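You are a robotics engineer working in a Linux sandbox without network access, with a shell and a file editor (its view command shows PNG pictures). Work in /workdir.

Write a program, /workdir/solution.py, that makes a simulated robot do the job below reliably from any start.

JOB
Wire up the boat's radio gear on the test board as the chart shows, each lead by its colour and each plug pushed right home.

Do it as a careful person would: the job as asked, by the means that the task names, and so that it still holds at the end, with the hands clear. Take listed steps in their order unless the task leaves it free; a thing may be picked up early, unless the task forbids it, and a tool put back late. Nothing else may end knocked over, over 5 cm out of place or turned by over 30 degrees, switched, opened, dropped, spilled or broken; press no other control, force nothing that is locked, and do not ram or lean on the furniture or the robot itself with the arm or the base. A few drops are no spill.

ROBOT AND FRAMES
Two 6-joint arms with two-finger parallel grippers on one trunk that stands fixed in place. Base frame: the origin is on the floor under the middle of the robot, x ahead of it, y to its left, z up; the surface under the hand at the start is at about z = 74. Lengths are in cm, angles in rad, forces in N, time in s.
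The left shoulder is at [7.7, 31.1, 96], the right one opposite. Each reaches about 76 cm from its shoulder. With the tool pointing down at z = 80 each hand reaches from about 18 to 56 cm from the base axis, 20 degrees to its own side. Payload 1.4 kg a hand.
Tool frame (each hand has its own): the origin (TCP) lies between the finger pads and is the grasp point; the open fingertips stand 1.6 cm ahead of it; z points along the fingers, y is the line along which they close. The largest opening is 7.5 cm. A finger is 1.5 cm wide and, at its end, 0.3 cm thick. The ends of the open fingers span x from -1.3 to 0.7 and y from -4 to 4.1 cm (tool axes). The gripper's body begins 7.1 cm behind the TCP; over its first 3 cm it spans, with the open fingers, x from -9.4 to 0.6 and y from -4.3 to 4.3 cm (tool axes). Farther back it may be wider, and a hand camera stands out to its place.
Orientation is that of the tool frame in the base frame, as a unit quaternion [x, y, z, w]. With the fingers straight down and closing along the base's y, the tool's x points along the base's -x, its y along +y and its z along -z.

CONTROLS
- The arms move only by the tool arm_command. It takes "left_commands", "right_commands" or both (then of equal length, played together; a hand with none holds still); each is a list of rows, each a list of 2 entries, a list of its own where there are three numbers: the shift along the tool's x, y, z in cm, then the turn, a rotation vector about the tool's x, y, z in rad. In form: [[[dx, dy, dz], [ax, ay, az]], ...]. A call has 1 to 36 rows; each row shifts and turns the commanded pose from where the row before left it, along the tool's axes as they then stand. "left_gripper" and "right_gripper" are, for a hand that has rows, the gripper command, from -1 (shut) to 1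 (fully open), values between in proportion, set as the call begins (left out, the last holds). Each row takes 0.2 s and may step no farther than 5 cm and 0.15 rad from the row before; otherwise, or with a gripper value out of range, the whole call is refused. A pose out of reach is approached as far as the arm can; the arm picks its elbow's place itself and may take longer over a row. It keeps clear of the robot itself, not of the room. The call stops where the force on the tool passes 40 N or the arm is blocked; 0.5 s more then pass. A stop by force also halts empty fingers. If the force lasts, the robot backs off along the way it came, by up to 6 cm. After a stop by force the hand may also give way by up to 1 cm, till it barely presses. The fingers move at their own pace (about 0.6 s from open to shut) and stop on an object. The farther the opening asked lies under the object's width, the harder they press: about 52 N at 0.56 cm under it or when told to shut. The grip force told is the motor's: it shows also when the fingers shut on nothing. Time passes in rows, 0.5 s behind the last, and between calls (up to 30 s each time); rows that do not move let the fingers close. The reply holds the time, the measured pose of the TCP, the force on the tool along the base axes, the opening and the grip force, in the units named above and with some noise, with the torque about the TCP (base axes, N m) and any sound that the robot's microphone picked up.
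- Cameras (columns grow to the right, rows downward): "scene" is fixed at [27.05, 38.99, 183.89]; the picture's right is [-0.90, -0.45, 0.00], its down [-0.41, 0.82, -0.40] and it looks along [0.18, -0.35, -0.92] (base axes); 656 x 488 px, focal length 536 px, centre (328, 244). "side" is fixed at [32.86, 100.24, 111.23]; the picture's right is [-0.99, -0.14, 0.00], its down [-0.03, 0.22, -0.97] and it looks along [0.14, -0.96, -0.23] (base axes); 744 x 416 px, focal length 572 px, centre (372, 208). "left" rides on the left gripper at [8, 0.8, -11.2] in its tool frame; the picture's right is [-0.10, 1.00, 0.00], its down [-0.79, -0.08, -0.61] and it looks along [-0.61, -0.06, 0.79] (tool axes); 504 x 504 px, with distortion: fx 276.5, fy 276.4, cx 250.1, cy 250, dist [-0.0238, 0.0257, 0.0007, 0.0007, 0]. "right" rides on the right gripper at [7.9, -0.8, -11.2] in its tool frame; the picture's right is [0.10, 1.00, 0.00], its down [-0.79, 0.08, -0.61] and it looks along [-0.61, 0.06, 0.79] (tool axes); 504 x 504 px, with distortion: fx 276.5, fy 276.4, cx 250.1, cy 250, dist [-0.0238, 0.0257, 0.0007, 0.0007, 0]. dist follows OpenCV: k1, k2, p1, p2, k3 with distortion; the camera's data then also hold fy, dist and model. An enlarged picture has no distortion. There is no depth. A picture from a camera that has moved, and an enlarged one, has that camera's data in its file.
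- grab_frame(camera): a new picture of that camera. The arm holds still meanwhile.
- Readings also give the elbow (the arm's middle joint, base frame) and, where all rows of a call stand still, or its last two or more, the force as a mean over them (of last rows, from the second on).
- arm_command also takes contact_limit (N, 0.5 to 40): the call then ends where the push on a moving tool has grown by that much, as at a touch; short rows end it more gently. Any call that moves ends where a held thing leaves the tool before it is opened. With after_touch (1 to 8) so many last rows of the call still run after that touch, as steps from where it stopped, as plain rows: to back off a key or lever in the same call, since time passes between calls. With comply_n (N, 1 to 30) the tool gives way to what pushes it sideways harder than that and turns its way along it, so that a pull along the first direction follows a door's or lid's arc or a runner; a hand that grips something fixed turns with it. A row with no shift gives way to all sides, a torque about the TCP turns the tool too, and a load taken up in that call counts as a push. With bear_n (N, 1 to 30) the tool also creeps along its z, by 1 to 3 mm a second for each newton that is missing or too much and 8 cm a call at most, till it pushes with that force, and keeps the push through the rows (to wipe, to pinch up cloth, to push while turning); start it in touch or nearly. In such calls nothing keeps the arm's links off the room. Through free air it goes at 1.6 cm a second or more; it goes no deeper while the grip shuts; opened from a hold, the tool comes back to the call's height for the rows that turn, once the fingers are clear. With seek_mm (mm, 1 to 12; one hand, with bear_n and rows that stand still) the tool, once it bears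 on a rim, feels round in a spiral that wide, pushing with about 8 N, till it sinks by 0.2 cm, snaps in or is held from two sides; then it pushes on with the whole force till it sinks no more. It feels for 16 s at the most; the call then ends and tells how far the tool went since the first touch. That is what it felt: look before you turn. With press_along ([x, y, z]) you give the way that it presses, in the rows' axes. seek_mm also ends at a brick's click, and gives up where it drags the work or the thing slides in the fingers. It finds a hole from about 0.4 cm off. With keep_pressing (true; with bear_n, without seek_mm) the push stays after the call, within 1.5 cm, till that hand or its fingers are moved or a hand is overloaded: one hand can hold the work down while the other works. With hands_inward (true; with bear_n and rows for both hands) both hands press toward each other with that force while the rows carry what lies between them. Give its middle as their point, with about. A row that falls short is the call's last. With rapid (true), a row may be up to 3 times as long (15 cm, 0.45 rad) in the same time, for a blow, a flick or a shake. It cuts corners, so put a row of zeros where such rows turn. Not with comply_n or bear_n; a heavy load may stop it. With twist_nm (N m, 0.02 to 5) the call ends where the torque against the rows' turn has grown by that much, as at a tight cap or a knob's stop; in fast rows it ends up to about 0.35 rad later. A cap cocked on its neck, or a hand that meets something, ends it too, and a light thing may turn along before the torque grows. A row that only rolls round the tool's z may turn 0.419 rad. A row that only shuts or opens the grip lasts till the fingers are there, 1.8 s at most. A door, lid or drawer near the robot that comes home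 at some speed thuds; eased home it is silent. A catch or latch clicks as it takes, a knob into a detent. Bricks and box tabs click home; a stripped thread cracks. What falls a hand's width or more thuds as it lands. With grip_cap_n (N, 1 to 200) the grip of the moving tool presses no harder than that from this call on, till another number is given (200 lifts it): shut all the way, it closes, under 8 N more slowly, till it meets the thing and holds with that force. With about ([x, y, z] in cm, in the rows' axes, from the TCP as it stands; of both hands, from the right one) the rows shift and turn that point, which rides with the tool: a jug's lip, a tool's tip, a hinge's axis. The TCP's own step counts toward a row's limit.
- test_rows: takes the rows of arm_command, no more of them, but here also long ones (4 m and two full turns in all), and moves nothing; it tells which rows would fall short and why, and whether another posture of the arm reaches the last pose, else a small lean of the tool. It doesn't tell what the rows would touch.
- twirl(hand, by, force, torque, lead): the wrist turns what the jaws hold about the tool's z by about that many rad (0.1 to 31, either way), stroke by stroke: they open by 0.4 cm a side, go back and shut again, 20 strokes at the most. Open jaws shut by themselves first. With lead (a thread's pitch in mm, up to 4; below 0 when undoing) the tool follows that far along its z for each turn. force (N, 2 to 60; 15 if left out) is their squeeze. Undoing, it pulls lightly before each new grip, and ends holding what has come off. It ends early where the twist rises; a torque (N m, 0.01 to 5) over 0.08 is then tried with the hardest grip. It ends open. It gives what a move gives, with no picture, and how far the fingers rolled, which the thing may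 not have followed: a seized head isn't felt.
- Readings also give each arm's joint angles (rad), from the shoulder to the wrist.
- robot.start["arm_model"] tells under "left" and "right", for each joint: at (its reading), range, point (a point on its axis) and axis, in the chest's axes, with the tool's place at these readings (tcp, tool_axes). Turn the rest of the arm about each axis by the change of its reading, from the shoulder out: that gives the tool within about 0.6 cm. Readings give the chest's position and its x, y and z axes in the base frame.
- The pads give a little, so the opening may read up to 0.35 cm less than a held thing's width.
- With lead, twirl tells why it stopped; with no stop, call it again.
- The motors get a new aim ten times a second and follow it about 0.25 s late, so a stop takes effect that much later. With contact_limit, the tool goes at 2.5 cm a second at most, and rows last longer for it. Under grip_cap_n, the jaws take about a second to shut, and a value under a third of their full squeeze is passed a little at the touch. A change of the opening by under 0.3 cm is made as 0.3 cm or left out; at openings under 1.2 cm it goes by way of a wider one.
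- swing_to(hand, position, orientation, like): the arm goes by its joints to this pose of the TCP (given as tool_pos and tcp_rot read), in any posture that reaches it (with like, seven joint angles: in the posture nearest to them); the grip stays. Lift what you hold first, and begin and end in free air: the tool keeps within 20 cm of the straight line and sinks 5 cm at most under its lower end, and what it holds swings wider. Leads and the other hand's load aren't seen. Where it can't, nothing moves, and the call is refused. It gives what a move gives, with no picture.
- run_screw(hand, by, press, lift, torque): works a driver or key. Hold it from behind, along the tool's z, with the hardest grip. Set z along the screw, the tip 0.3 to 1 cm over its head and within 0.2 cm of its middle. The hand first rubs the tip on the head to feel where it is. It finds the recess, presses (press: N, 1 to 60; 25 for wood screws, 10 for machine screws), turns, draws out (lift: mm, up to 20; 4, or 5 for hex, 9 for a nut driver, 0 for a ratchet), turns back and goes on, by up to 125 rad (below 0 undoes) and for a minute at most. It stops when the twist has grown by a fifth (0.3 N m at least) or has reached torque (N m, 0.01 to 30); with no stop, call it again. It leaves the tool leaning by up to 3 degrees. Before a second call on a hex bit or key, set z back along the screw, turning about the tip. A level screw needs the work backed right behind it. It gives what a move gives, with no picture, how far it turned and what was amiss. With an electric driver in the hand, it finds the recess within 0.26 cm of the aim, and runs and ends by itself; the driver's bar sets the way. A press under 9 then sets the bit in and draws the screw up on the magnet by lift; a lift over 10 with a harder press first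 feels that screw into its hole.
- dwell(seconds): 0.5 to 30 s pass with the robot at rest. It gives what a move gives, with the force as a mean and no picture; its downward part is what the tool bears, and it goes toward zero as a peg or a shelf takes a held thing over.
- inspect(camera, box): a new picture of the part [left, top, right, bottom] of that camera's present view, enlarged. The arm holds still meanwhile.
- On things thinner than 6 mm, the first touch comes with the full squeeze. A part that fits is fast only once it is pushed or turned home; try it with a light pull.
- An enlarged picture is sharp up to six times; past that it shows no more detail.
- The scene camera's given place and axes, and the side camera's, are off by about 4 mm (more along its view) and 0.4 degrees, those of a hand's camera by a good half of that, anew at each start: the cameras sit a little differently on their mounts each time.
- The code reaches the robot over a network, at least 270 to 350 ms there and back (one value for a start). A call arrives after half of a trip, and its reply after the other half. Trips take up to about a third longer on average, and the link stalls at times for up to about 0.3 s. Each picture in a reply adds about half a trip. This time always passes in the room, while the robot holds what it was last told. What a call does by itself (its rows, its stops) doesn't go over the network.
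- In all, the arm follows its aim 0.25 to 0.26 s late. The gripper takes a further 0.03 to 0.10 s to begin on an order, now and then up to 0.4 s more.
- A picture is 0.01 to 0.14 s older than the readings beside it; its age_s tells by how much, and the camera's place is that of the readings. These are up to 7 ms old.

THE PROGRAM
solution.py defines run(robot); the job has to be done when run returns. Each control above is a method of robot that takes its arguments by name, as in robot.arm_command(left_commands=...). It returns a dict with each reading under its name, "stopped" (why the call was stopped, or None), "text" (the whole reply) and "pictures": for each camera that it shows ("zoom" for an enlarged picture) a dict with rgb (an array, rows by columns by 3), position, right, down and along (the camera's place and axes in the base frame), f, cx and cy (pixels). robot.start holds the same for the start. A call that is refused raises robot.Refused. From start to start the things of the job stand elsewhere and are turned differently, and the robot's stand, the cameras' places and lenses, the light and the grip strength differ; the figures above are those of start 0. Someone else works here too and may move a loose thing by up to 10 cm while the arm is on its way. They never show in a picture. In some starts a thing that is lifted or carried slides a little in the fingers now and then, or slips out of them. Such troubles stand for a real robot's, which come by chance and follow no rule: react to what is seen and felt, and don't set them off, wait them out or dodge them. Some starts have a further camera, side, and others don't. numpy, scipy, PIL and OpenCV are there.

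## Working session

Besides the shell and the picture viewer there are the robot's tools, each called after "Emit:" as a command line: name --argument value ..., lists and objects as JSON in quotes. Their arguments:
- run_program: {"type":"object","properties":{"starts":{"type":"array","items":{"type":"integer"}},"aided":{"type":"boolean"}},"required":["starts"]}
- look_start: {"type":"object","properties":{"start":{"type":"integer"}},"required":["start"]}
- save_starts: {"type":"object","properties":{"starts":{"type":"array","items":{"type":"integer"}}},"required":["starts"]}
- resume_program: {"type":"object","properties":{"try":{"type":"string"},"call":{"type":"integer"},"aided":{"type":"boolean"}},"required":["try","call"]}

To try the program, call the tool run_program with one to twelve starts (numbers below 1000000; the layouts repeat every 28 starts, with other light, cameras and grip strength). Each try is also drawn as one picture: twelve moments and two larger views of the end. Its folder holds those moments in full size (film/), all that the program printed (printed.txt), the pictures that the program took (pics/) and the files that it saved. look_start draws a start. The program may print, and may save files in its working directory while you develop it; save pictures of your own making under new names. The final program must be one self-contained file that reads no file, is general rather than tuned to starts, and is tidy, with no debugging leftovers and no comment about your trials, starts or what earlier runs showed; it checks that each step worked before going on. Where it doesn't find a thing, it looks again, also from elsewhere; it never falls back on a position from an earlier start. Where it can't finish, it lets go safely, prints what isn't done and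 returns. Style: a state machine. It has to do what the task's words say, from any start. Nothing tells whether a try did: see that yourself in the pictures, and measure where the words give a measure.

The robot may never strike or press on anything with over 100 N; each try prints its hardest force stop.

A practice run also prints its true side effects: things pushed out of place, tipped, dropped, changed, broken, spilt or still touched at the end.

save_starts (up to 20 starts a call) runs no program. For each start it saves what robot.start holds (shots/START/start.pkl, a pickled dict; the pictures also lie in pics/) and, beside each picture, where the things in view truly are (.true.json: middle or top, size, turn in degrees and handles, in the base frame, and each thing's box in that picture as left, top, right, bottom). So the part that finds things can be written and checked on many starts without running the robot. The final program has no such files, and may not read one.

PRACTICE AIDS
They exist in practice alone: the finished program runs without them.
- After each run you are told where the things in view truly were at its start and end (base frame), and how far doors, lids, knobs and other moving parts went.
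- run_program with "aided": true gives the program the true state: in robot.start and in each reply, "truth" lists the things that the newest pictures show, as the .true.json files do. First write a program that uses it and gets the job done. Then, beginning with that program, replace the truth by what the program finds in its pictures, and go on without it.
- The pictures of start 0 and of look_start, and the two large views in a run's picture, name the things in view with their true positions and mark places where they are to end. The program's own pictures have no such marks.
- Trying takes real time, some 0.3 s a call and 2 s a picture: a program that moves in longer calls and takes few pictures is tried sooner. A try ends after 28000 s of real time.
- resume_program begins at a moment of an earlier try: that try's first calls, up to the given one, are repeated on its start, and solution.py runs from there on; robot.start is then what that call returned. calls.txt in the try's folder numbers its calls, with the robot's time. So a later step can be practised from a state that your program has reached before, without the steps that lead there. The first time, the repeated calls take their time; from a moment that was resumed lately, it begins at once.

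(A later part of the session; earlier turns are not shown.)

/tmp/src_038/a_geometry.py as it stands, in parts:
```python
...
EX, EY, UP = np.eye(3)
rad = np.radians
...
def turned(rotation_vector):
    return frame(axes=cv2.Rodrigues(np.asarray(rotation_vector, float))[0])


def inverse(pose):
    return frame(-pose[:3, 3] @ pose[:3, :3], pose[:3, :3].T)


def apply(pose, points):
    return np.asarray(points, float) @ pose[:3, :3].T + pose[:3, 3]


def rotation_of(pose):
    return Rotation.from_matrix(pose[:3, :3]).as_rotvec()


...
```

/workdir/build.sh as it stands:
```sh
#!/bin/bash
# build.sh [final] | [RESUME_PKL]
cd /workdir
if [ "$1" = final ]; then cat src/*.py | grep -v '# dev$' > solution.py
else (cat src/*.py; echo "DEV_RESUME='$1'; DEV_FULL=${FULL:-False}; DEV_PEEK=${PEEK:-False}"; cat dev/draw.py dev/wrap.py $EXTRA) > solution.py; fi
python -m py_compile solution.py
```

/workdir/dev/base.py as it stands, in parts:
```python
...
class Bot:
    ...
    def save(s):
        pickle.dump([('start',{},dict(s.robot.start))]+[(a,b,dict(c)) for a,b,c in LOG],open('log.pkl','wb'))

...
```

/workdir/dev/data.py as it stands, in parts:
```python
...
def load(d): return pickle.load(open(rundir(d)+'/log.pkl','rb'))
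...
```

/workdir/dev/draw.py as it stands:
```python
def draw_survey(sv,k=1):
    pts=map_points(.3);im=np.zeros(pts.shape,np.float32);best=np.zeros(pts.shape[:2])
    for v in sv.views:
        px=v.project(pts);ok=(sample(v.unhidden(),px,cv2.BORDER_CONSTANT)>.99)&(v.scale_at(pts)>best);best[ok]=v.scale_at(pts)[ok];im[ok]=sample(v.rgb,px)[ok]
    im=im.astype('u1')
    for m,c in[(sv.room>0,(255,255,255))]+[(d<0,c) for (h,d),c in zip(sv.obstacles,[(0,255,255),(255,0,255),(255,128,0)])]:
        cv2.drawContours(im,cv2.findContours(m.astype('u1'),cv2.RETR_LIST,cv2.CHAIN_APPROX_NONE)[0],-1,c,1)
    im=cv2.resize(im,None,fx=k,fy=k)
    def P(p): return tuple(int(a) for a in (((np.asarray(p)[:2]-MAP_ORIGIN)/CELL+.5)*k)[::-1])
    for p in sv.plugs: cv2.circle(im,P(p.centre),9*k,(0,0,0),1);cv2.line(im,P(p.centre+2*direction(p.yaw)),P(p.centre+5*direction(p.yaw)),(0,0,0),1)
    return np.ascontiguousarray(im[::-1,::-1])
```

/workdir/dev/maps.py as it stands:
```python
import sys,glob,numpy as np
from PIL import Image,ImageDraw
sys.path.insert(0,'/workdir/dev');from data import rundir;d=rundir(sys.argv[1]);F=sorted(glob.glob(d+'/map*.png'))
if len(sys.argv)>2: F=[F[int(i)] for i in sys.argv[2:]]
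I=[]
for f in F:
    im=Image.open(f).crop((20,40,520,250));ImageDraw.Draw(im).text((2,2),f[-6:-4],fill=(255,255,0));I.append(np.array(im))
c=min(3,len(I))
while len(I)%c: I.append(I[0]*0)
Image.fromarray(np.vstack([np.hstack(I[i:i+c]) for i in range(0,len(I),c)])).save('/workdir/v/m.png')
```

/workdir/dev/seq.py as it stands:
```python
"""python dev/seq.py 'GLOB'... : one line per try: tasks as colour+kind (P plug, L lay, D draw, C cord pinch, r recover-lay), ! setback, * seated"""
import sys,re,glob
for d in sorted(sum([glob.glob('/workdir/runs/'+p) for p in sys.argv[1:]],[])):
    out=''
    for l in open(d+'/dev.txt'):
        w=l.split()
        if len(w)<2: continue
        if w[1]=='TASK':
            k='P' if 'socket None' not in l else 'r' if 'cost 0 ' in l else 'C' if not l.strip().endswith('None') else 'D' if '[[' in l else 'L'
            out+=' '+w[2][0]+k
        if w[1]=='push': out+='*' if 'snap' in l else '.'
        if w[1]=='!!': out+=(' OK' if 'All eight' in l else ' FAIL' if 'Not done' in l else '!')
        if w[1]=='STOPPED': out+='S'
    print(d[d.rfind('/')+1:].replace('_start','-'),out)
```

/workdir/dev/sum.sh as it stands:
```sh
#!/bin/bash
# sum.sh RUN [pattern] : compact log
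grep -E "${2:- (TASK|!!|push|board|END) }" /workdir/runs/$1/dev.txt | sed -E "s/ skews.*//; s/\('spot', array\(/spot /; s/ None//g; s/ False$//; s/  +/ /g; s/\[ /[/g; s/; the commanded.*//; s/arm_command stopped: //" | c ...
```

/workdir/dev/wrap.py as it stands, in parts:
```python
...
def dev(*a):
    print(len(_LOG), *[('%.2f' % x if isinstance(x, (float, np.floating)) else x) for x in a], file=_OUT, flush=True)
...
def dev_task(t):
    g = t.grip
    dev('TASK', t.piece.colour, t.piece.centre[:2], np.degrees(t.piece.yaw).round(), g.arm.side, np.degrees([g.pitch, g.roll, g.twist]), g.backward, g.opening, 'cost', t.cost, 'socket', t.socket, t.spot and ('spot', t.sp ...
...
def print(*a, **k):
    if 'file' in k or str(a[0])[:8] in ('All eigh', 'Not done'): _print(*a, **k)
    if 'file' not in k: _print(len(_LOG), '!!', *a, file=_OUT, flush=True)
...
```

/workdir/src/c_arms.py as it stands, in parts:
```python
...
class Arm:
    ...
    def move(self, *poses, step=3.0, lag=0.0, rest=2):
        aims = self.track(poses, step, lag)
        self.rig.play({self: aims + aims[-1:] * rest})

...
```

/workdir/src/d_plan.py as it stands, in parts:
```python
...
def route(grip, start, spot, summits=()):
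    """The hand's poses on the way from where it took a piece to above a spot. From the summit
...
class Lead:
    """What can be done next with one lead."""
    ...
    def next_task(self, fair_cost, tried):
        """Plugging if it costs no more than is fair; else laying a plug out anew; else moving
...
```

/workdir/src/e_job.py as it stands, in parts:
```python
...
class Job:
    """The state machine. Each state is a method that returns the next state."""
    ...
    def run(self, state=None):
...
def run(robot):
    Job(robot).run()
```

Emit:
run_program --starts '[47,50,52,72,45,54,32,77]'

```text
start 47: the program ran to its end; ended at 678 s after 363 calls; force stops 0; side effects: rg green b on the floor; picture: runs/039_start47/film.png
truly, at the start (base frame, cm): green lead middle [61.1, 26.9, 74.2]; green plug middle [42.8, 27.4, 74.6], turned 89.0 degrees; blue lead middle [42.9, -1.3, 74.2]; blue plug middle [43.2, 17.0, 74.6], turned -1.0 degrees; blue plug middle [42.7, -19.6, 74.6], turned 179.0 degrees; yellow lead middle [33.8, -8.7, 74.2]; yellow plug middle [34.9, 11.8, 74.6], turned -3.0 degrees; yellow plug middle [32.7, -29.3, 74.6], turned 177.0 degrees; red lead middle [61.3, -36.2, 74.2]; red plug middle [43.3, -35.4, 74.6], turned 87.0 degrees; radio test board middle [54.4, -4.1, 80.2], turned -90.0 degrees; scrap tray middle [38.5, 36.0, 75.4], turned -90.0 degrees
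truly, at the end (base frame, cm): green lead middle [16.9, 7.7, 7.4]; blue lead middle [40.3, 8.1, 76.1]; blue plug middle [48.4, 1.8, 77.7], turned -91.0 degrees; blue plug middle [48.4, 7.9, 77.7], turned -90.0 degrees; yellow lead middle [38.8, -14.7, 75.8]; yellow plug middle [48.1, -3.3, 77.7], turned -89.0 degrees; yellow plug middle [48.0, -26.8, 77.7], turned -90.0 degrees; red lead middle [38.7, -11.9, 75.9]; red plug middle [48.1, -8.2, 77.7], turned -90.0 degrees; red plug middle [48.0, -17.1, 77.7], turned -89.0 degrees; scrap tray middle [38.5, 36.0, 75.4], turned -90.0 degrees; motor clamp middle [36.8, 52.0, 74.5], turned -95.0 degrees; thumb nut middle [42.3, 52.0, 74.8], turned 0.0 degrees; launch hull middle [52.0, 50.0, 79.0], turned -90.0 degrees; new motor middle [39.4, 64.2, 75.1], turned -86.0 degrees
Not done: green (2 not home)

start 50: the program ran to its end; ended at 1172 s after 572 calls; force stops 0; side effects: none; picture: runs/039_start50/film.png
truly, at the start (base frame, cm): green lead middle [58.2, 15.9, 74.2]; green plug middle [40.0, 14.3, 74.6], turned 95.0 degrees; green plug middle [76.5, 17.5, 74.6], turned -85.0 degrees; blue lead middle [43.3, -10.0, 74.2]; blue plug middle [43.3, 8.3, 74.6], turned 0.0 degrees; blue plug middle [43.4, -28.3, 74.6], turned -180.0 degrees; yellow lead middle [34.0, -12.5, 74.2]; yellow plug middle [35.0, 8.1, 74.6], turned -3.0 degrees; yellow plug middle [33.1, -33.0, 74.6], turned 177.0 degrees; red lead middle [60.2, -37.9, 74.2]; red plug middle [42.1, -38.6, 74.6], turned 92.0 degrees; red plug middle [78.2, -37.4, 74.6], turned -88.0 degrees; radio test board middle [56.2, -10.8, 80.3], turned -100.0 degrees; scrap tray middle [38.5, 31.0, 75.4], turned -90.0 degrees
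truly, at the end (base frame, cm): green lead middle [51.1, 18.0, 75.6]; green plug middle [53.0, 13.1, 77.7], turned 81.0 degrees; green plug middle [45.8, 29.9, 74.6], turned 31.0 degrees; blue lead middle [43.1, 3.2, 76.0]; blue plug middle [50.4, -4.1, 77.7], turned -99.0 degrees; blue plug middle [51.3, 2.0, 77.7], turned -98.0 degrees; yellow lead middle [38.8, -19.0, 75.6]; yellow plug middle [49.5, -9.1, 77.7], turned -98.0 degrees; yellow plug middle [46.0, -32.3, 77.7], turned -97.0 degrees; red lead middle [40.5, -15.2, 76.5]; red plug middle [48.8, -14.0, 77.7], turned -118.0 degrees; red plug middle [47.3, -22.7, 77.7], turned -100.0 degrees; scrap tray middle [38.5, 31.0, 75.4], turned -90.0 degrees; motor clamp middle [36.8, 47.0, 74.5], turned -95.0 degrees; thumb nut middle [42.3, 47.0, 74.8], turned 0.0 degrees; launch hull middle [52.0, 45.0, 79.0], turned -90.0 degrees
Not done: green (1 not home)

start 52: the program ran to its end; ended at 1029 s after 506 calls; force stops 0; side effects: none; picture: runs/039_start52/film.png
truly, at the start (base frame, cm): green lead middle [56.6, 29.0, 74.2]; green plug middle [38.5, 31.7, 74.6], turned 81.0 degrees; green plug middle [74.7, 26.2, 74.6], turned -99.0 degrees; blue lead middle [41.6, 3.8, 74.2]; blue plug middle [42.0, 22.1, 74.6], turned -1.0 degrees; blue plug middle [41.3, -14.5, 74.6], turned 179.0 degrees; yellow lead middle [37.2, 1.3, 74.2]; yellow plug middle [36.5, 21.8, 74.6], turned 2.0 degrees; yellow plug middle [38.0, -19.3, 74.6], turned -178.0 degrees; red lead middle [56.7, -29.4, 74.3]; red plug middle [38.6, -28.2, 74.6], turned 87.0 degrees; red plug middle [74.7, -30.7, 74.6], turned -94.0 degrees; radio test board middle [52.1, -2.9, 80.2], turned -87.0 degrees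; scrap tray middle [38.5, 41.0, 75.4], turned -90.0 degrees
truly, at the end (base frame, cm): green lead middle [37.1, 15.8, 77.2]; green plug middle [43.9, 19.8, 77.7], turned -86.0 degrees; green plug middle [44.4, 13.6, 77.7], turned 93.0 degrees; blue lead middle [36.1, 2.6, 76.0]; blue plug middle [44.8, 2.5, 77.7], turned -86.0 degrees; blue plug middle [44.7, 8.7, 77.7], turned -86.0 degrees; yellow lead middle [36.7, -14.6, 76.0]; yellow plug middle [45.2, -2.6, 77.8], turned -84.0 degrees; yellow plug middle [46.9, -26.0, 77.7], turned -85.0 degrees; red lead middle [36.5, -12.8, 76.5]; red plug middle [45.6, -7.5, 77.7], turned 92.0 degrees; red plug middle [46.2, -16.3, 77.7], turned 93.0 degrees; scrap tray middle [38.0, 41.4, 75.4], turned -92.0 degrees; motor clamp middle [36.8, 57.0, 74.5], turned -95.0 degrees; thumb nut middle [42.3, 57.0, 74.8], turned 0.0 degrees; launch hull middle [52.0, 55.0, 79.0], turned -90.0 degrees
All eight plugs are home.

start 72: the program ran to its end; ended at 1018 s after 545 calls; force stops 0; side effects: none; picture: runs/039_start72/film.png
truly, at the start (base frame, cm): green lead middle [59.1, 26.1, 74.2]; green plug middle [40.8, 25.7, 74.6], turned 91.0 degrees; green plug middle [77.3, 26.3, 74.6], turned -89.0 degrees; blue lead middle [41.8, 0.1, 74.2]; blue plug middle [42.7, 18.4, 74.6], turned -3.0 degrees; blue plug middle [41.0, -18.1, 74.6], turned 177.0 degrees; yellow lead middle [36.2, -3.3, 74.2]; yellow plug middle [38.8, 17.1, 74.6], turned -7.0 degrees; yellow plug middle [33.8, -23.7, 74.6], turned 173.0 degrees; red lead middle [55.2, -28.1, 74.2]; red plug middle [37.4, -30.7, 74.6], turned 97.0 degrees; radio test board middle [53.5, -1.6, 80.4], turned -96.0 degrees; scrap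 tray middle [38.5, 41.0, 75.4], turned -90.0 degrees
truly, at the end (base frame, cm): green lead middle [43.1, 19.4, 77.8]; green plug middle [50.2, 16.2, 77.7], turned 80.0 degrees; green plug middle [51.4, 22.3, 77.7], turned -100.0 degrees; blue lead middle [39.1, 10.3, 75.9]; blue plug middle [49.3, 11.3, 77.7], turned -101.0 degrees; blue plug middle [48.1, 5.2, 77.7], turned -100.0 degrees; yellow lead middle [35.5, -9.4, 75.9]; yellow plug middle [46.8, 0.4, 77.7], turned -100.0 degrees; yellow plug middle [42.6, -22.7, 77.7], turned -100.0 degrees; red lead middle [36.6, -10.6, 77.4]; red plug middle [46.1, -4.6, 77.7], turned 77.0 degrees; red plug middle [44.3, -13.3, 77.7], turned 82.0 degrees; scrap tray middle [38.5, 41.0, 75.4], turned -90.0 degrees; motor clamp middle [36.8, 57.0, 74.5], turned -95.0 degrees; thumb nut middle [42.3, 57.0, 74.8], turned 0.0 degrees; launch hull middle [52.0, 55.0, 79.0], turned -90.0 degrees
All eight plugs are home.

start 45: the program ran to its end; ended at 1210 s after 615 calls; force stops 1, the hardest at 40 N; side effects: none; picture: runs/039_start45/film.png
truly, at the start (base frame, cm): green lead middle [52.2, 23.8, 74.2]; green plug middle [34.1, 26.5, 74.6], turned 81.0 degrees; green plug middle [70.3, 21.0, 74.6], turned -99.0 degrees; blue lead middle [40.5, -8.2, 74.2]; blue plug middle [42.3, 10.0, 74.6], turned -6.0 degrees; blue plug middle [38.7, -26.4, 74.6], turned 174.0 degrees; yellow lead middle [31.7, -10.5, 74.2]; yellow plug middle [33.1, 10.0, 74.6], turned -4.0 degrees; yellow plug middle [30.5, -31.1, 74.6], turned 176.0 degrees; red lead middle [56.6, -37.1, 74.2]; red plug middle [38.9, -33.5, 74.6], turned 78.0 degrees; scrap tray middle [33.5, 36.0, 75.4], turned -90.0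 degrees; motor clamp middle [31.8, 52.0, 74.5], turned -95.0 degrees; thumb nut middle [37.3, 52.0, 74.8], turned 0.0 degrees; launch hull middle [47.0, 50.0, 79.0], turned -90.0 degrees; radio test board middle [51.9, -4.0, 80.2], turned -94.0 degrees
truly, at the end (base frame, cm): green lead middle [47.4, 16.8, 80.2]; green plug middle [49.1, 19.6, 77.7], turned -96.0 degrees; green plug middle [48.5, 13.4, 77.7], turned -96.0 degrees; blue lead middle [39.8, 9.5, 76.0]; blue plug middle [47.3, 2.3, 77.7], turned -96.0 degrees; blue plug middle [48.0, 8.5, 77.7], turned -96.0 degrees; yellow lead middle [36.2, -13.0, 75.7]; yellow plug middle [46.6, -2.7, 77.7], turned -96.0 degrees; yellow plug middle [44.2, -26.0, 77.7], turned -96.0 degrees; red lead middle [36.4, -10.8, 76.1]; red plug middle [46.0, -7.7, 77.7], turned -100.0 degrees; red plug middle [45.2, -16.4, 77.7], turned 85.0 degrees; scrap tray middle [33.5, 36.0, 75.4], turned -90.0 degrees; motor clamp middle [31.8, 52.0, 74.5], turned -95.0 degrees; thumb nut middle [37.3, 52.0, 74.8], turned 0.0 degrees; launch hull middle [47.0, 50.0, 79.0], turned -90.0 degrees
All eight plugs are home.

start 54: the program ran to its end; ended at 797 s after 420 calls; force stops 0; side effects: rg green b on the floor; picture: runs/039_start54/film.png
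truly, at the start (base frame, cm): green lead middle [60.6, 20.9, 74.2]; green plug middle [42.5, 23.1, 74.6], turned 83.0 degrees; green plug middle [78.8, 18.6, 74.6], turned -97.0 degrees; blue lead middle [41.1, -14.1, 74.2]; blue plug middle [41.9, 4.2, 74.6], turned -2.0 degrees; blue plug middle [40.4, -32.4, 74.6], turned 178.0 degrees; yellow lead middle [30.7, -8.5, 74.2]; yellow plug middle [33.6, 11.9, 74.6], turned -8.0 degrees; yellow plug middle [28.0, -28.9, 74.6], turned 172.0 degrees; red lead middle [47.4, -44.9, 74.2]; red plug middle [29.5, -42.6, 74.6], turned 82.0 degrees; red plug middle [65.3, -47.4, 74.6], turned -98.0 degrees; radio test board middle [51.0, -11.6, 80.2], turned -91.0 degrees; scrap tray middle [33.5, 31.0, 75.4], turned -90.0 degrees
truly, at the end (base frame, cm): green lead middle [18.6, 2.1, 7.4]; green plug middle [17.0, -10.8, 6.4], turned -161.0 degrees; green plug middle [30.9, 11.9, 1.0], turned -57.0 degrees; blue lead middle [36.9, 0.8, 76.0]; blue plug middle [45.0, -5.7, 77.7], turned -92.0 degrees; blue plug middle [45.1, 0.5, 77.7], turned -91.0 degrees; yellow lead middle [35.2, -22.0, 75.6]; yellow plug middle [44.6, -10.7, 77.7], turned -91.0 degrees; yellow plug middle [44.1, -34.2, 77.7], turned -91.0 degrees; red lead middle [36.9, -16.5, 76.5]; red plug middle [44.3, -24.5, 77.7], turned 82.0 degrees; red plug middle [44.5, -15.7, 77.7], turned -92.0 degrees; scrap tray middle [33.5, 31.0, 75.4], turned -90.0 degrees; motor clamp middle [31.8, 47.0, 74.5], turned -95.0 degrees; thumb nut middle [37.3, 47.0, 74.8], turned 0.0 degrees; launch hull middle [47.0, 45.0, 79.0], turned -90.0 degrees
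Not done: green (2 not home)

start 32: the program ran to its end; ended at 1068 s after 572 calls; force stops 1, the hardest at 40 N; side effects: none; picture: runs/039_start32/film.png
truly, at the start (base frame, cm): green lead middle [53.8, 19.8, 74.2]; green plug middle [35.5, 20.0, 74.6], turned 89.0 degrees; green plug middle [72.1, 19.5, 74.6], turned -91.0 degrees; blue lead middle [37.2, -9.4, 74.2]; blue plug middle [37.9, 8.9, 74.6], turned -2.0 degrees; blue plug middle [36.6, -27.7, 74.6], turned 178.0 degrees; yellow lead middle [31.3, -16.0, 74.2]; yellow plug middle [31.8, 4.6, 74.6], turned -1.0 degrees; yellow plug middle [31.0, -36.5, 74.6], turned 179.0 degrees; red lead middle [53.8, -36.6, 74.2]; red plug middle [35.8, -35.8, 74.6], turned 88.0 degrees; red plug middle [71.9, -37.3, 74.6], turned -92.0 degrees; radio test board middle [52.4, -10.2, 80.3], turned -89.0 degrees; scrap tray middle [33.5, 31.0, 75.4], turned -90.0 degrees; wiring chart middle [69.7, -4.7, 87.3], turned -89.0 degrees
truly, at the end (base frame, cm): green lead middle [40.7, 6.8, 78.5]; green plug middle [45.8, 6.8, 77.7], turned -92.0 degrees; green plug middle [46.0, 13.0, 77.7], turned 87.0 degrees; blue lead middle [37.3, 2.1, 76.0]; blue plug middle [45.4, -4.4, 77.7], turned -92.0 degrees; blue plug middle [45.6, 1.8, 77.7], turned -92.0 degrees; yellow lead middle [35.4, -20.3, 75.6]; yellow plug middle [45.0, -9.4, 77.7], turned -92.0 degrees; yellow plug middle [44.1, -32.8, 77.7], turned -93.0 degrees; red lead middle [35.4, -17.1, 76.1]; red plug middle [44.8, -14.4, 77.7], turned -87.0 degrees; red plug middle [44.4, -23.2, 77.7], turned -91.0 degrees; scrap tray middle [33.5, 31.0, 75.4], turned -90.0 degrees; motor clamp middle [31.8, 47.0, 74.5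], turned -95.0 degrees; thumb nut middle [37.3, 47.0, 74.8], turned 0.0 degrees; launch hull middle [47.0, 45.0, 79.0], turned -90.0 degrees
All eight plugs are home.

start 77: the program ran to its end; ended at 1108 s after 537 calls; force stops 2, the hardest at 43 N; side effects: rg red b on the floor; rg red a is still touched; picture: runs/039_start77/film.png
truly, at the start (base frame, cm): green lead middle [48.0, 25.9, 74.2]; green plug middle [29.7, 26.3, 74.6], turned 89.0 degrees; green plug middle [66.3, 25.4, 74.6], turned -91.0 degrees; blue lead middle [37.8, -3.1, 74.2]; blue plug middle [36.6, 15.1, 74.6], turned 4.0 degrees; blue plug middle [39.0, -21.4, 74.6], turned -176.0 degrees; yellow lead middle [29.2, -7.5, 74.2]; yellow plug middle [29.9, 13.1, 74.6], turned -2.0 degrees; yellow plug middle [28.5, -28.0, 74.6], turned 178.0 degrees; red lead middle [53.9, -33.7, 74.2]; red plug middle [35.9, -35.5, 74.6], turned 96.0 degrees; red plug middle [71.8, -31.7, 74.6], turned -84.0 degrees; scrap tray middle [33.5, 36.0, 75.4], turned -90.0 degrees; motor clamp middle [31.8, 52.0, 74.5], turned -95.0 degrees; thumb nut middle [37.3, 52.0, 74.8], turned 0.0 degrees; launch hull middle [47.0, 50.0, 79.0], turned -90.0 degrees
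truly, at the end (base frame, cm): green lead middle [36.9, 15.3, 77.3]; green plug middle [45.0, 10.7, 77.7], turned -109.0 degrees; green plug middle [47.0, 16.6, 77.7], turned 70.0 degrees; blue lead middle [34.4, 7.6, 76.2]; blue plug middle [41.3, 0.2, 77.7], turned -109.0 degrees; blue plug middle [43.3, 6.0, 77.7], turned -108.0 degrees; yellow lead middle [27.0, -12.4, 75.6]; yellow plug middle [39.5, -4.5, 77.7], turned -108.0 degrees; yellow plug middle [31.8, -26.7, 77.7], turned -108.0 degrees; red lead middle [17.9, 2.8, 5.3]; red plug middle [11.8, -11.2, 5.7], turned 143.0 degrees; red plug middle [22.5, 18.6, 1.4], turned -24.0 degrees; scrap tray middle [33.5, 36.0, 75.4], turned -90.0 degrees; motor clamp middle [31.8, 52.0, 74.5], turned -95.0 degrees; thumb nut middle [37.3, 52.0, 74.8], turned 0.0 degrees; launch hull middle [47.0, 50.0, 79.0], turned -90.0 degrees
Not done: red (2 not home)
```

```bash
cd /workdir; python dev/seq.py '039*'; for s in 47 54; do dev/sum.sh 039_start$s ' (TASK green|!!|STOPPED|laid|tow) ' | head -24; done; python - <<'E'
import subprocess,numpy as np
from PIL import Image
I=[]
for s,idx in((47,'2 3 4'),(54,'2 3 4'),(50,'2 3 4'),(52,'2 3 4'),(45,'2 3 4')):
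    subprocess.run(f'python dev/maps.py 039_start{s} {idx}',shell=True);I.append(np.array(Image.open('v/m.png')))
Image.fromarray(np.vstack(I)).save('v/m.png')
E
```

```text
039-32  yL bPS.* gD gD gP* bP* yP* yP* rD rP* rP* gC! gC! gC! gC! gC! gC! gC gP.* OK
039-45  yL bP* gD gP! gr gP! gr gP.* gC gC gP! gr gP...S..! gr bP! br bP* yP* yP* rD rP* rP* gP! gr gP* OK
039-47  yL bP* gD yL bP* yP* yP* rD rP* rP* FAIL
039-50  yL bP* gD gD gP! gr gP..* bL bP* yP* yP* rD rP* rC! rC! rC rP* FAIL
039-52  yL bP* bP..* gD gP* gP..S.S.S.! gr gP* yP* yC yC! yC! yC rD rPS* rP* yP* OK
039-54  yL bP* gD gL bL bP* yP* yP* rD rP! rr rP* rP* FAIL
039-72  yL bP! br bP* gD gP* gL gP..* bP* yP.* yP* rD rP* rC! rC! rC! rC! rC! rC! rC! rC! rP* OK
039-77  yL bPS..S.S.S.S* gD gP.* gC gC! gC gP...* bP.* yPS* yP* rC rCS! rP! rr rL! rL FAIL
15 tow 0.94 [-17. -25. 10.] [0.1, -0.8, -1.2]
16 tow 1.07 [-16. -29. 10.] [-2.4, 0.2, -0.1]
17 tow 1.18 [-13. -33. 9.] [-2.1, 0.2, -0.1]
18 tow 1.05 [-10. -39. 8.] [-4.0, 0.5, 0.3]
19 laid [1.34 -0.54 -0.02] 1.10 [-0.7, 1.1, 1.1]
62 TASK green [-6.6 31.6] -180.00 left [35. 7. 12.] True 3.20 cost 6.52 socket spot [-11.6, 10.4]), -120) [[-3.0, 30.0, 26.0], [-21.0, 30.0, 32.0]]
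72 tow 0.98 [-7. 30. 10.] [0.6, 1.1, -1.0]
73 tow 1.17 [-6. 30. 16.] [-0.1, 0.3, -1.5]
74 tow 1.30 [-4. 30. 22.] [-0.3, -0.8, -2.1]
75 tow 1.32 [-3. 30. 26.] [0.0, -0.1, -0.8]
76 tow 1.13 [-9. 30. 30.] [1.9, -0.9, 1.2]
77 tow 1.15 [-15. 30. 32.] [0.4, 0.1, 1.6]
78 tow 0.73 [-21. 30. 33.] [0.3, 0.5, 0.1]
79 tow 0.53 [-21. 26. 33.] [-0.7, 2.4, -2.4]
80 tow 0.52 [-21. 22. 31.] [-1.2, 2.1, -2.9]
81 tow 0.56 [-20. 19. 28.] [-0.9, 2.0, -1.6]
82 tow 1.22 [-19. 17. 24.] [-1.7, 2.5, -1.5]
83 tow 1.12 [-17. 15. 20.] [-2.3, 2.4, -0.8]
84 tow 0.95 [-15. 12. 15.] [-1.9, 2.0, -0.4]
85 tow 1.11 [-13. 11. 10.] [-2.4, 2.2, 0.1]
86 tow 1.01 [-12. 10. 8.] [-2.5, 1.8, -0.3]
87 laid [0.84 -0.86 0.05] 1.09 [-0.1, 0.8, 4.7]
106 tow 1.65 [-7. -40. 9.] [-0.1, 0.3, -1.6]
107 tow 1.03 [-8. -40. 9.] [3.2, 0.3, -1.0]
17 tow 0.78 [-17. -18. 11.] [-0.1, 0.0, -1.8]
18 tow 1.37 [-18. -20. 11.] [-1.1, 1.1, 0.3]
19 tow 1.34 [-16. -24. 10.] [-2.2, 0.7, 0.6]
20 tow 1.29 [-14. -28. 10.] [-2.7, 1.4, 0.0]
21 tow 1.11 [-13. -31. 9.] [-1.6, 1.2, -0.1]
22 tow 0.93 [-11. -35. 8.] [-1.5, 1.7, -0.2]
23 tow 0.93 [-10. -38. 8.] [-2.5, 0.9, -0.5]
24 laid [1.19 -0.58 0.18] 1.10 [0.1, 1.6, 5.7]
67 TASK green [-4. 34.8] 174.00 left [20. 14. 0.] True 2.40 cost 7.77 socket spot [-13., 9.]), -168) [[-3.0, 32.0, 26.0], [-22.0, 32.0, 32.0]]
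78 tow 1.58 [-5. 32. 9.] [0.7, 0.2, -1.6]
79 tow 1.11 [-5. 31. 15.] [1.3, 0.4, -0.9]
80 tow 1.69 [-4. 31. 20.] [0.3, 0.2, -2.0]
81 tow 1.66 [-3. 31. 26.] [1.0, 0.5, -1.3]
82 tow 1.16 [-8. 31. 29.] [2.6, -0.3, 0.4]
83 tow 0.83 [-14. 31. 31.] [3.0, -1.0, 0.3]
84 tow 1.34 [-21. 31. 32.] [0.5, 0.5, -1.8]
85 tow 0.55 [-23. 28. 33.] [0.7, 1.8, -2.3]
86 tow 0.50 [-23. 24. 32.] [-0.1, 2.0, -2.0]
87 tow 0.79 [-22. 21. 30.] [-0.5, 1.8, -1.6]
88 tow 1.22 [-20. 17. 26.] [0.1, 2.7, -1.4]
89 tow 1.13 [-19. 14. 21.] [-0.5, 2.9, -0.6]
90 tow 1.30 [-17. 12. 17.] [-1.2, 2.3, -0.4]
91 tow 1.08 [-15. 10. 12.] [-2.8, 3.5, -0.2]
92 tow 0.82 [-14. 9. 8.] [-1.9, 3.1, -0.7]
```

View /workdir/v/m.png

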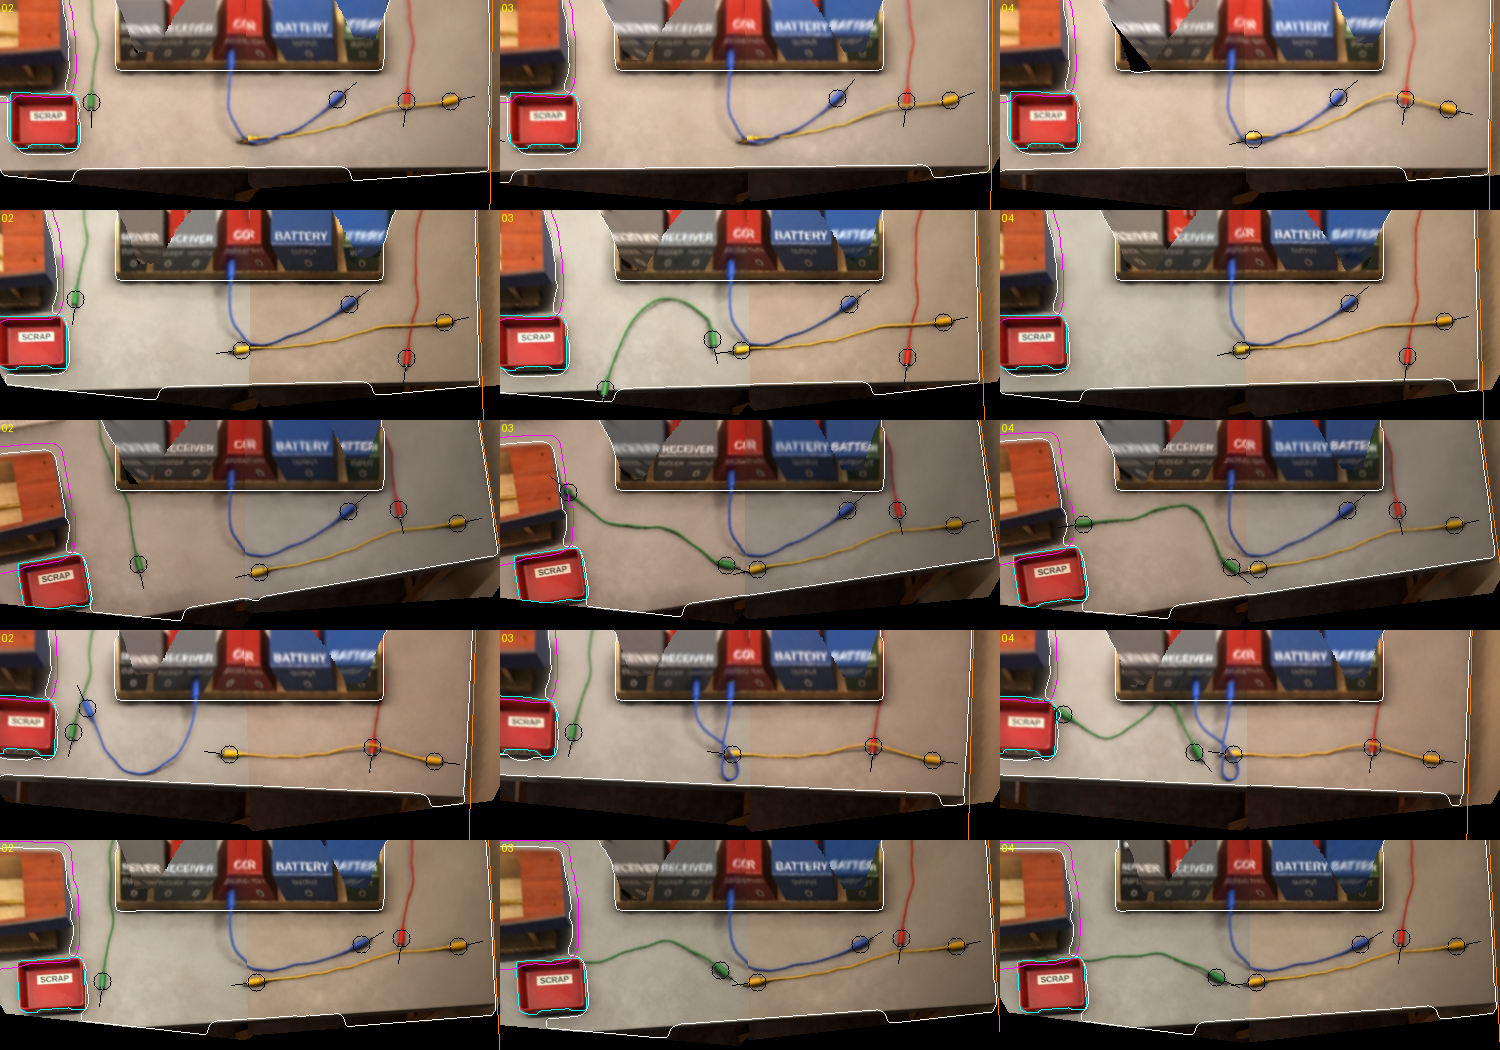

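```bash
cd /workdir; cat /tmp/peel.py; cat > /tmp/draw1.py <<'E'
def _peek(job, tag, colour='green'):
    for c in ('scene',):
        r = job.rig.robot.grab_frame(camera=c)
        dev('peek', tag, job.arm.pose[:3, 3].round(0), *['%s%s%.0f' % (t['name'][6:7], apply(inverse(job.rig.board), t['centre']).round(1), (t['yaw'] + 90 - np.degrees(rotation_of(job.rig.board)[2]) + 180) % 360 - 180) for t in r.get('truth', []) if t['name'].startswith(colour)])
    if 'side' in job.rig.robot.start['pictures']: job.rig.robot.grab_frame(camera='side')
def _choose(self):
    if self.tried: return None
    self.task = Lead(self.survey, self.rig, 'green').next_task(4, [])
    self.tried.append(self.task); dev_task(self.task)
    return self.take
def _lay(self):
    arm, task = self.arm, self.task; grip = task.grip
    def pose(centre, heading, pitch):
        return grip.pose(np.array(centre, float), rad(heading) + np.pi) @ turned(EY * (grip.pitch - rad(pitch)))
    y = task.summits[0][1]; x = task.summits[-1][0]
    poses = route(task.grip, task.piece, task.spot, task.summits)
    arm.move(*poses[:2], step=2.2); _peek(self, 'peel')
    for c, h, p in (([-12, y, 26], 0, 38), ([x, y, 26], 0, 36), ([x, y, 28], 0, 36), ([x, y, 30], 0, 36), ([x, y - 8, 29], 15, 36), ([x + 1, y - 16, 26], 30, 33), ([x + 3, y - 24, 20], 45, 28), ([x + 5, y - 30, 12], 55, 22), ([x + 6, y - 34, 3], 60, 20)):
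        arm.move(pose(c, h, p), step=1.5, rest=4); _peek(self, 'leg')
    return None
Job.choose = _choose; Job.lay_down = _lay
E
EXTRA=/tmp/draw1.py ./build.sh; for s in shots/*; do [ -f $s/pics/000_side.png ] && echo -n "$s "; done; ls shots/0 shots/0/pics
```

```text
def _choose(self):
    self.rounds += 1
    if self.rounds > 2: return None
    self.task = Lead(self.survey, self.rig, ('green', 'red')[self.rounds - 1]).next_task(4, [])
    if not self.task: return self.choose
    dev_task(self.task)
    return self.take
Job.choose = _choose
shots/0 shots/1 shots/10 shots/11 shots/12 shots/13 shots/14 shots/15 shots/16 shots/17 shots/18 shots/19 shots/2 shots/20 shots/21 shots/22 shots/23 shots/24 shots/25 shots/26 shots/27 shots/3 shots/4 shots/5 shots/6 shots/7 shots/8 shots/9 shots/0:
pics
start.pkl

shots/0/pics:
000_left.json
000_left.png
000_left.true.json
000_right.json
000_right.png
000_right.true.json
000_scene.json
000_scene.png
000_scene.true.json
000_side.json
000_side.png
000_side.true.json
```

Emit:
run_program --starts '[47,54,0,45]' --aided true

```text
start 47: the program ran to its end; ended at 31 s after 17 calls; force stops 0; side effects: rg green a is still touched; picture: runs/040_start47/film.png
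truly, at the start (base frame, cm): green lead middle [61.1, 26.9, 74.2]; green plug middle [42.8, 27.4, 74.6], turned 89.0 degrees; blue lead middle [42.9, -1.3, 74.2]; blue plug middle [43.2, 17.0, 74.6], turned -1.0 degrees; blue plug middle [42.7, -19.6, 74.6], turned 179.0 degrees; yellow lead middle [33.8, -8.7, 74.2]; yellow plug middle [34.9, 11.8, 74.6], turned -3.0 degrees; yellow plug middle [32.7, -29.3, 74.6], turned 177.0 degrees; red lead middle [61.3, -36.2, 74.2]; red plug middle [43.3, -35.4, 74.6], turned 87.0 degrees; radio test board middle [54.4, -4.1, 80.2], turned -90.0 degrees; scrap tray middle [38.5, 36.0, 75.4], turned -90.0 degrees
truly, at the end (base frame, cm): green lead middle [59.3, 26.7, 87.2]; green plug middle [46.7, 26.8, 98.4], turned 91.0 degrees; green plug middle [71.9, 27.0, 75.0], turned -96.0 degrees; blue lead middle [42.9, -1.3, 74.2]; blue plug middle [43.2, 17.0, 74.6], turned -1.0 degrees; blue plug middle [42.7, -19.6, 74.6], turned 179.0 degrees; yellow lead middle [33.8, -8.7, 74.2]; yellow plug middle [34.9, 11.8, 74.6], turned -3.0 degrees; yellow plug middle [32.7, -29.3, 74.6], turned 177.0 degrees; red lead middle [61.3, -36.2, 74.2]; red plug middle [43.3, -35.4, 74.6], turned 87.0 degrees; red plug middle [79.4, -37.0, 74.6], turned -93.0 degrees; scrap tray middle [38.5, 36.0, 75.4], turned -90.0 degrees; launch hull middle [52.0, 50.0, 79.0], turned -90.0 degrees; thumb nut middle [42.3, 52.0, 74.8], turned 0.0 degrees; motor clamp middle [36.8, 52.0, 74.5], turned -95.0 degrees
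n _lay
    arm.move(*poses[:2], step=2.2); _peek(self, 'peel')
                                    ~~~~~^^^^^^^^^^^^^^
  File "solution.py", line 1930, in _peek
    dev('peek', tag, job.arm.pose[:3, 3].round(0), *['%s%s%.0f' % (t['name'][6:7], apply(inverse(job.rig.board), t['centre']).round(1), (t['yaw'] + 90 - np.degrees(rotation_of(job.rig.board)[2]) + 180) % 360 - 180) for t in r.get('truth', []) if t['name'].startswith(colour)])
                                                                                                                                         ~^^^^^^^
KeyError: 'yaw'

start 54: the program ran to its end; ended at 32 s after 17 calls; force stops 0; side effects: rg green a is still touched; picture: runs/040_start54/film.png
truly, at the start (base frame, cm): green lead middle [60.6, 20.9, 74.2]; green plug middle [42.5, 23.1, 74.6], turned 83.0 degrees; green plug middle [78.8, 18.6, 74.6], turned -97.0 degrees; blue lead middle [41.1, -14.1, 74.2]; blue plug middle [41.9, 4.2, 74.6], turned -2.0 degrees; blue plug middle [40.4, -32.4, 74.6], turned 178.0 degrees; yellow lead middle [30.7, -8.5, 74.2]; yellow plug middle [33.6, 11.9, 74.6], turned -8.0 degrees; yellow plug middle [28.0, -28.9, 74.6], turned 172.0 degrees; red lead middle [47.4, -44.9, 74.2]; red plug middle [29.5, -42.6, 74.6], turned 82.0 degrees; red plug middle [65.3, -47.4, 74.6], turned -98.0 degrees; radio test board middle [51.0, -11.6, 80.2], turned -91.0 degrees; scrap tray middle [33.5, 31.0, 75.4], turned -90.0 degrees
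truly, at the end (base frame, cm): green lead middle [57.9, 21.1, 86.9]; green plug middle [45.1, 22.9, 97.9], turned 83.0 degrees; green plug middle [70.8, 19.9, 75.0], turned -97.0 degrees; blue lead middle [41.1, -14.1, 74.2]; blue plug middle [41.9, 4.2, 74.6], turned -2.0 degrees; blue plug middle [40.4, -32.4, 74.6], turned 178.0 degrees; yellow lead middle [30.7, -8.5, 74.2]; yellow plug middle [33.6, 11.9, 74.6], turned -8.0 degrees; yellow plug middle [28.0, -28.9, 74.6], turned 172.0 degrees; red lead middle [47.4, -44.9, 74.2]; red plug middle [29.5, -42.6, 74.6], turned 82.0 degrees; red plug middle [65.3, -47.4, 74.6], turned -98.0 degrees; scrap tray middle [33.5, 31.0, 75.4], turned -90.0 degrees; launch hull middle [47.0, 45.0, 79.0], turned -90.0 degrees; thumb nut middle [37.3, 47.0, 74.8], turned 0.0 degrees; motor clamp middle [31.8, 47.0, 74.5], turned -95.0 degrees
n _lay
    arm.move(*poses[:2], step=2.2); _peek(self, 'peel')
                                    ~~~~~^^^^^^^^^^^^^^
  File "solution.py", line 1930, in _peek
    dev('peek', tag, job.arm.pose[:3, 3].round(0), *['%s%s%.0f' % (t['name'][6:7], apply(inverse(job.rig.board), t['centre']).round(1), (t['yaw'] + 90 - np.degrees(rotation_of(job.rig.board)[2]) + 180) % 360 - 180) for t in r.get('truth', []) if t['name'].startswith(colour)])
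                                                                                                                                         ~^^^^^^^
KeyError: 'yaw'

start 0: the program ran to its end; ended at 32 s after 16 calls; force stops 0; side effects: rg green a is still touched; picture: runs/040_start0/film.png
truly, at the start (base frame, cm): green lead middle [55.2, 24.0, 74.2]; green plug middle [37.0, 25.7, 74.6], turned 85.0 degrees; green plug middle [73.4, 22.2, 74.6], turned -96.0 degrees; blue lead middle [44.8, -0.6, 74.2]; blue plug middle [45.1, 17.7, 74.6], turned -1.0 degrees; blue plug middle [44.6, -18.9, 74.6], turned 179.0 degrees; yellow lead middle [37.0, -0.7, 74.2]; yellow plug middle [39.1, 19.8, 74.6], turned -6.0 degrees; yellow plug middle [35.1, -21.1, 74.6], turned 174.0 degrees; red lead middle [55.1, -35.0, 74.2]; red plug middle [37.4, -31.5, 74.6], turned 78.0 degrees; red plug middle [72.8, -38.7, 74.6], turned -102.0 degrees; scrap tray middle [38.5, 41.0, 75.4], turned -90.0 degrees; motor clamp middle [36.8, 57.0, 74.5], turned -95.0 degrees; thumb nut middle [42.3, 57.0, 74.8], turned 0.0 degrees; radio test board middle [55.9, -2.4, 80.3], turned -83.0 degrees
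truly, at the end (base frame, cm): green lead middle [51.9, 29.2, 87.7]; green plug middle [42.8, 29.0, 99.6], turned 96.0 degrees; green plug middle [61.8, 25.1, 75.0], turned -113.0 degrees; blue lead middle [44.7, -0.6, 74.2]; blue plug middle [43.5, 17.6, 74.6], turned 10.0 degrees; blue plug middle [44.5, -18.9, 74.6], turned 179.0 degrees; yellow lead middle [37.0, -0.7, 74.2]; yellow plug middle [39.1, 19.8, 74.6], turned -6.0 degrees; yellow plug middle [35.1, -21.1, 74.6], turned 174.0 degrees; red lead middle [55.1, -35.0, 74.2]; red plug middle [37.4, -31.5, 74.6], turned 78.0 degrees; red plug middle [72.8, -38.7, 74.6], turned -102.0 degrees; scrap tray middle [38.5, 41.0, 75.4], turned -90.0 degrees; launch hull middle [52.0, 55.0, 79.0], turned -90.0 degrees; radio test board middle [53.6, -2.4, 80.2], turned -78.0 degrees
n _lay
    arm.move(*poses[:2], step=2.2); _peek(self, 'peel')
                                    ~~~~~^^^^^^^^^^^^^^
  File "solution.py", line 1930, in _peek
    dev('peek', tag, job.arm.pose[:3, 3].round(0), *['%s%s%.0f' % (t['name'][6:7], apply(inverse(job.rig.board), t['centre']).round(1), (t['yaw'] + 90 - np.degrees(rotation_of(job.rig.board)[2]) + 180) % 360 - 180) for t in r.get('truth', []) if t['name'].startswith(colour)])
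                                                                                                                                         ~^^^^^^^
KeyError: 'yaw'

start 45: the program ran to its end; ended at 35 s after 17 calls; force stops 0; side effects: rg green a is still touched; picture: runs/040_start45/film.png
truly, at the start (base frame, cm): green lead middle [52.2, 23.8, 74.2]; green plug middle [34.1, 26.5, 74.6], turned 81.0 degrees; green plug middle [70.3, 21.0, 74.6], turned -99.0 degrees; blue lead middle [40.5, -8.2, 74.2]; blue plug middle [42.3, 10.0, 74.6], turned -6.0 degrees; blue plug middle [38.7, -26.4, 74.6], turned 174.0 degrees; yellow lead middle [31.7, -10.5, 74.2]; yellow plug middle [33.1, 10.0, 74.6], turned -4.0 degrees; yellow plug middle [30.5, -31.1, 74.6], turned 176.0 degrees; red lead middle [56.6, -37.1, 74.2]; red plug middle [38.9, -33.5, 74.6], turned 78.0 degrees; scrap tray middle [33.5, 36.0, 75.4], turned -90.0 degrees; motor clamp middle [31.8, 52.0, 74.5], turned -95.0 degrees; thumb nut middle [37.3, 52.0, 74.8], turned 0.0 degrees; launch hull middle [47.0, 50.0, 79.0], turned -90.0 degrees; radio test board middle [51.9, -4.0, 80.2], turned -94.0 degrees
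truly, at the end (base frame, cm): green lead middle [53.5, 25.9, 89.2]; green plug middle [46.1, 25.7, 100.5], turned 83.0 degrees; green plug middle [59.7, 24.2, 75.0], turned -100.0 degrees; blue lead middle [40.5, -8.2, 74.2]; blue plug middle [42.3, 10.0, 74.6], turned -6.0 degrees; blue plug middle [38.7, -26.4, 74.6], turned 174.0 degrees; yellow lead middle [31.7, -10.5, 74.2]; yellow plug middle [33.1, 10.0, 74.6], turned -4.0 degrees; yellow plug middle [30.5, -31.1, 74.6], turned 176.0 degrees; red lead middle [56.6, -37.1, 74.2]; red plug middle [38.9, -33.5, 74.6], turned 78.0 degrees; red plug middle [74.3, -40.8, 74.6], turned -102.0 degrees; scrap tray middle [33.5, 36.0, 75.4], turned -90.0 degrees; launch hull middle [47.0, 50.0, 79.0], turned -90.0 degrees; thumb nut middle [37.3, 52.0, 74.8], turned 0.0 degrees; radio test board middle [51.9, -4.0, 80.2], turned -94.0 degrees
n _lay
    arm.move(*poses[:2], step=2.2); _peek(self, 'peel')
                                    ~~~~~^^^^^^^^^^^^^^
  File "solution.py", line 1930, in _peek
    dev('peek', tag, job.arm.pose[:3, 3].round(0), *['%s%s%.0f' % (t['name'][6:7], apply(inverse(job.rig.board), t['centre']).round(1), (t['yaw'] + 90 - np.degrees(rotation_of(job.rig.board)[2]) + 180) % 360 - 180) for t in r.get('truth', []) if t['name'].startswith(colour)])
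                                                                                                                                         ~^^^^^^^
KeyError: 'yaw'
```

```bash
cd /workdir; sed -i "s/t\['yaw'\]/t.get('yaw', 0)/" /tmp/draw1.py; EXTRA=/tmp/draw1.py ./build.sh; python -c "
import json;print(json.load(open('shots/0/pics/000_scene.true.json'))[:2])" 2>&1 | cut -c1-600
```

```text
Traceback (most recent call last):
  File "<string>", line 2, in <module>
    import json;print(json.load(open('shots/0/pics/000_scene.true.json'))[:2])
                      ~~~~~~~~~~~~~~~~~~~~~~~~~~~~~~~~~~~~~~~~~~~~~~~~~~~^^^^
KeyError: slice(None, 2, None)
```

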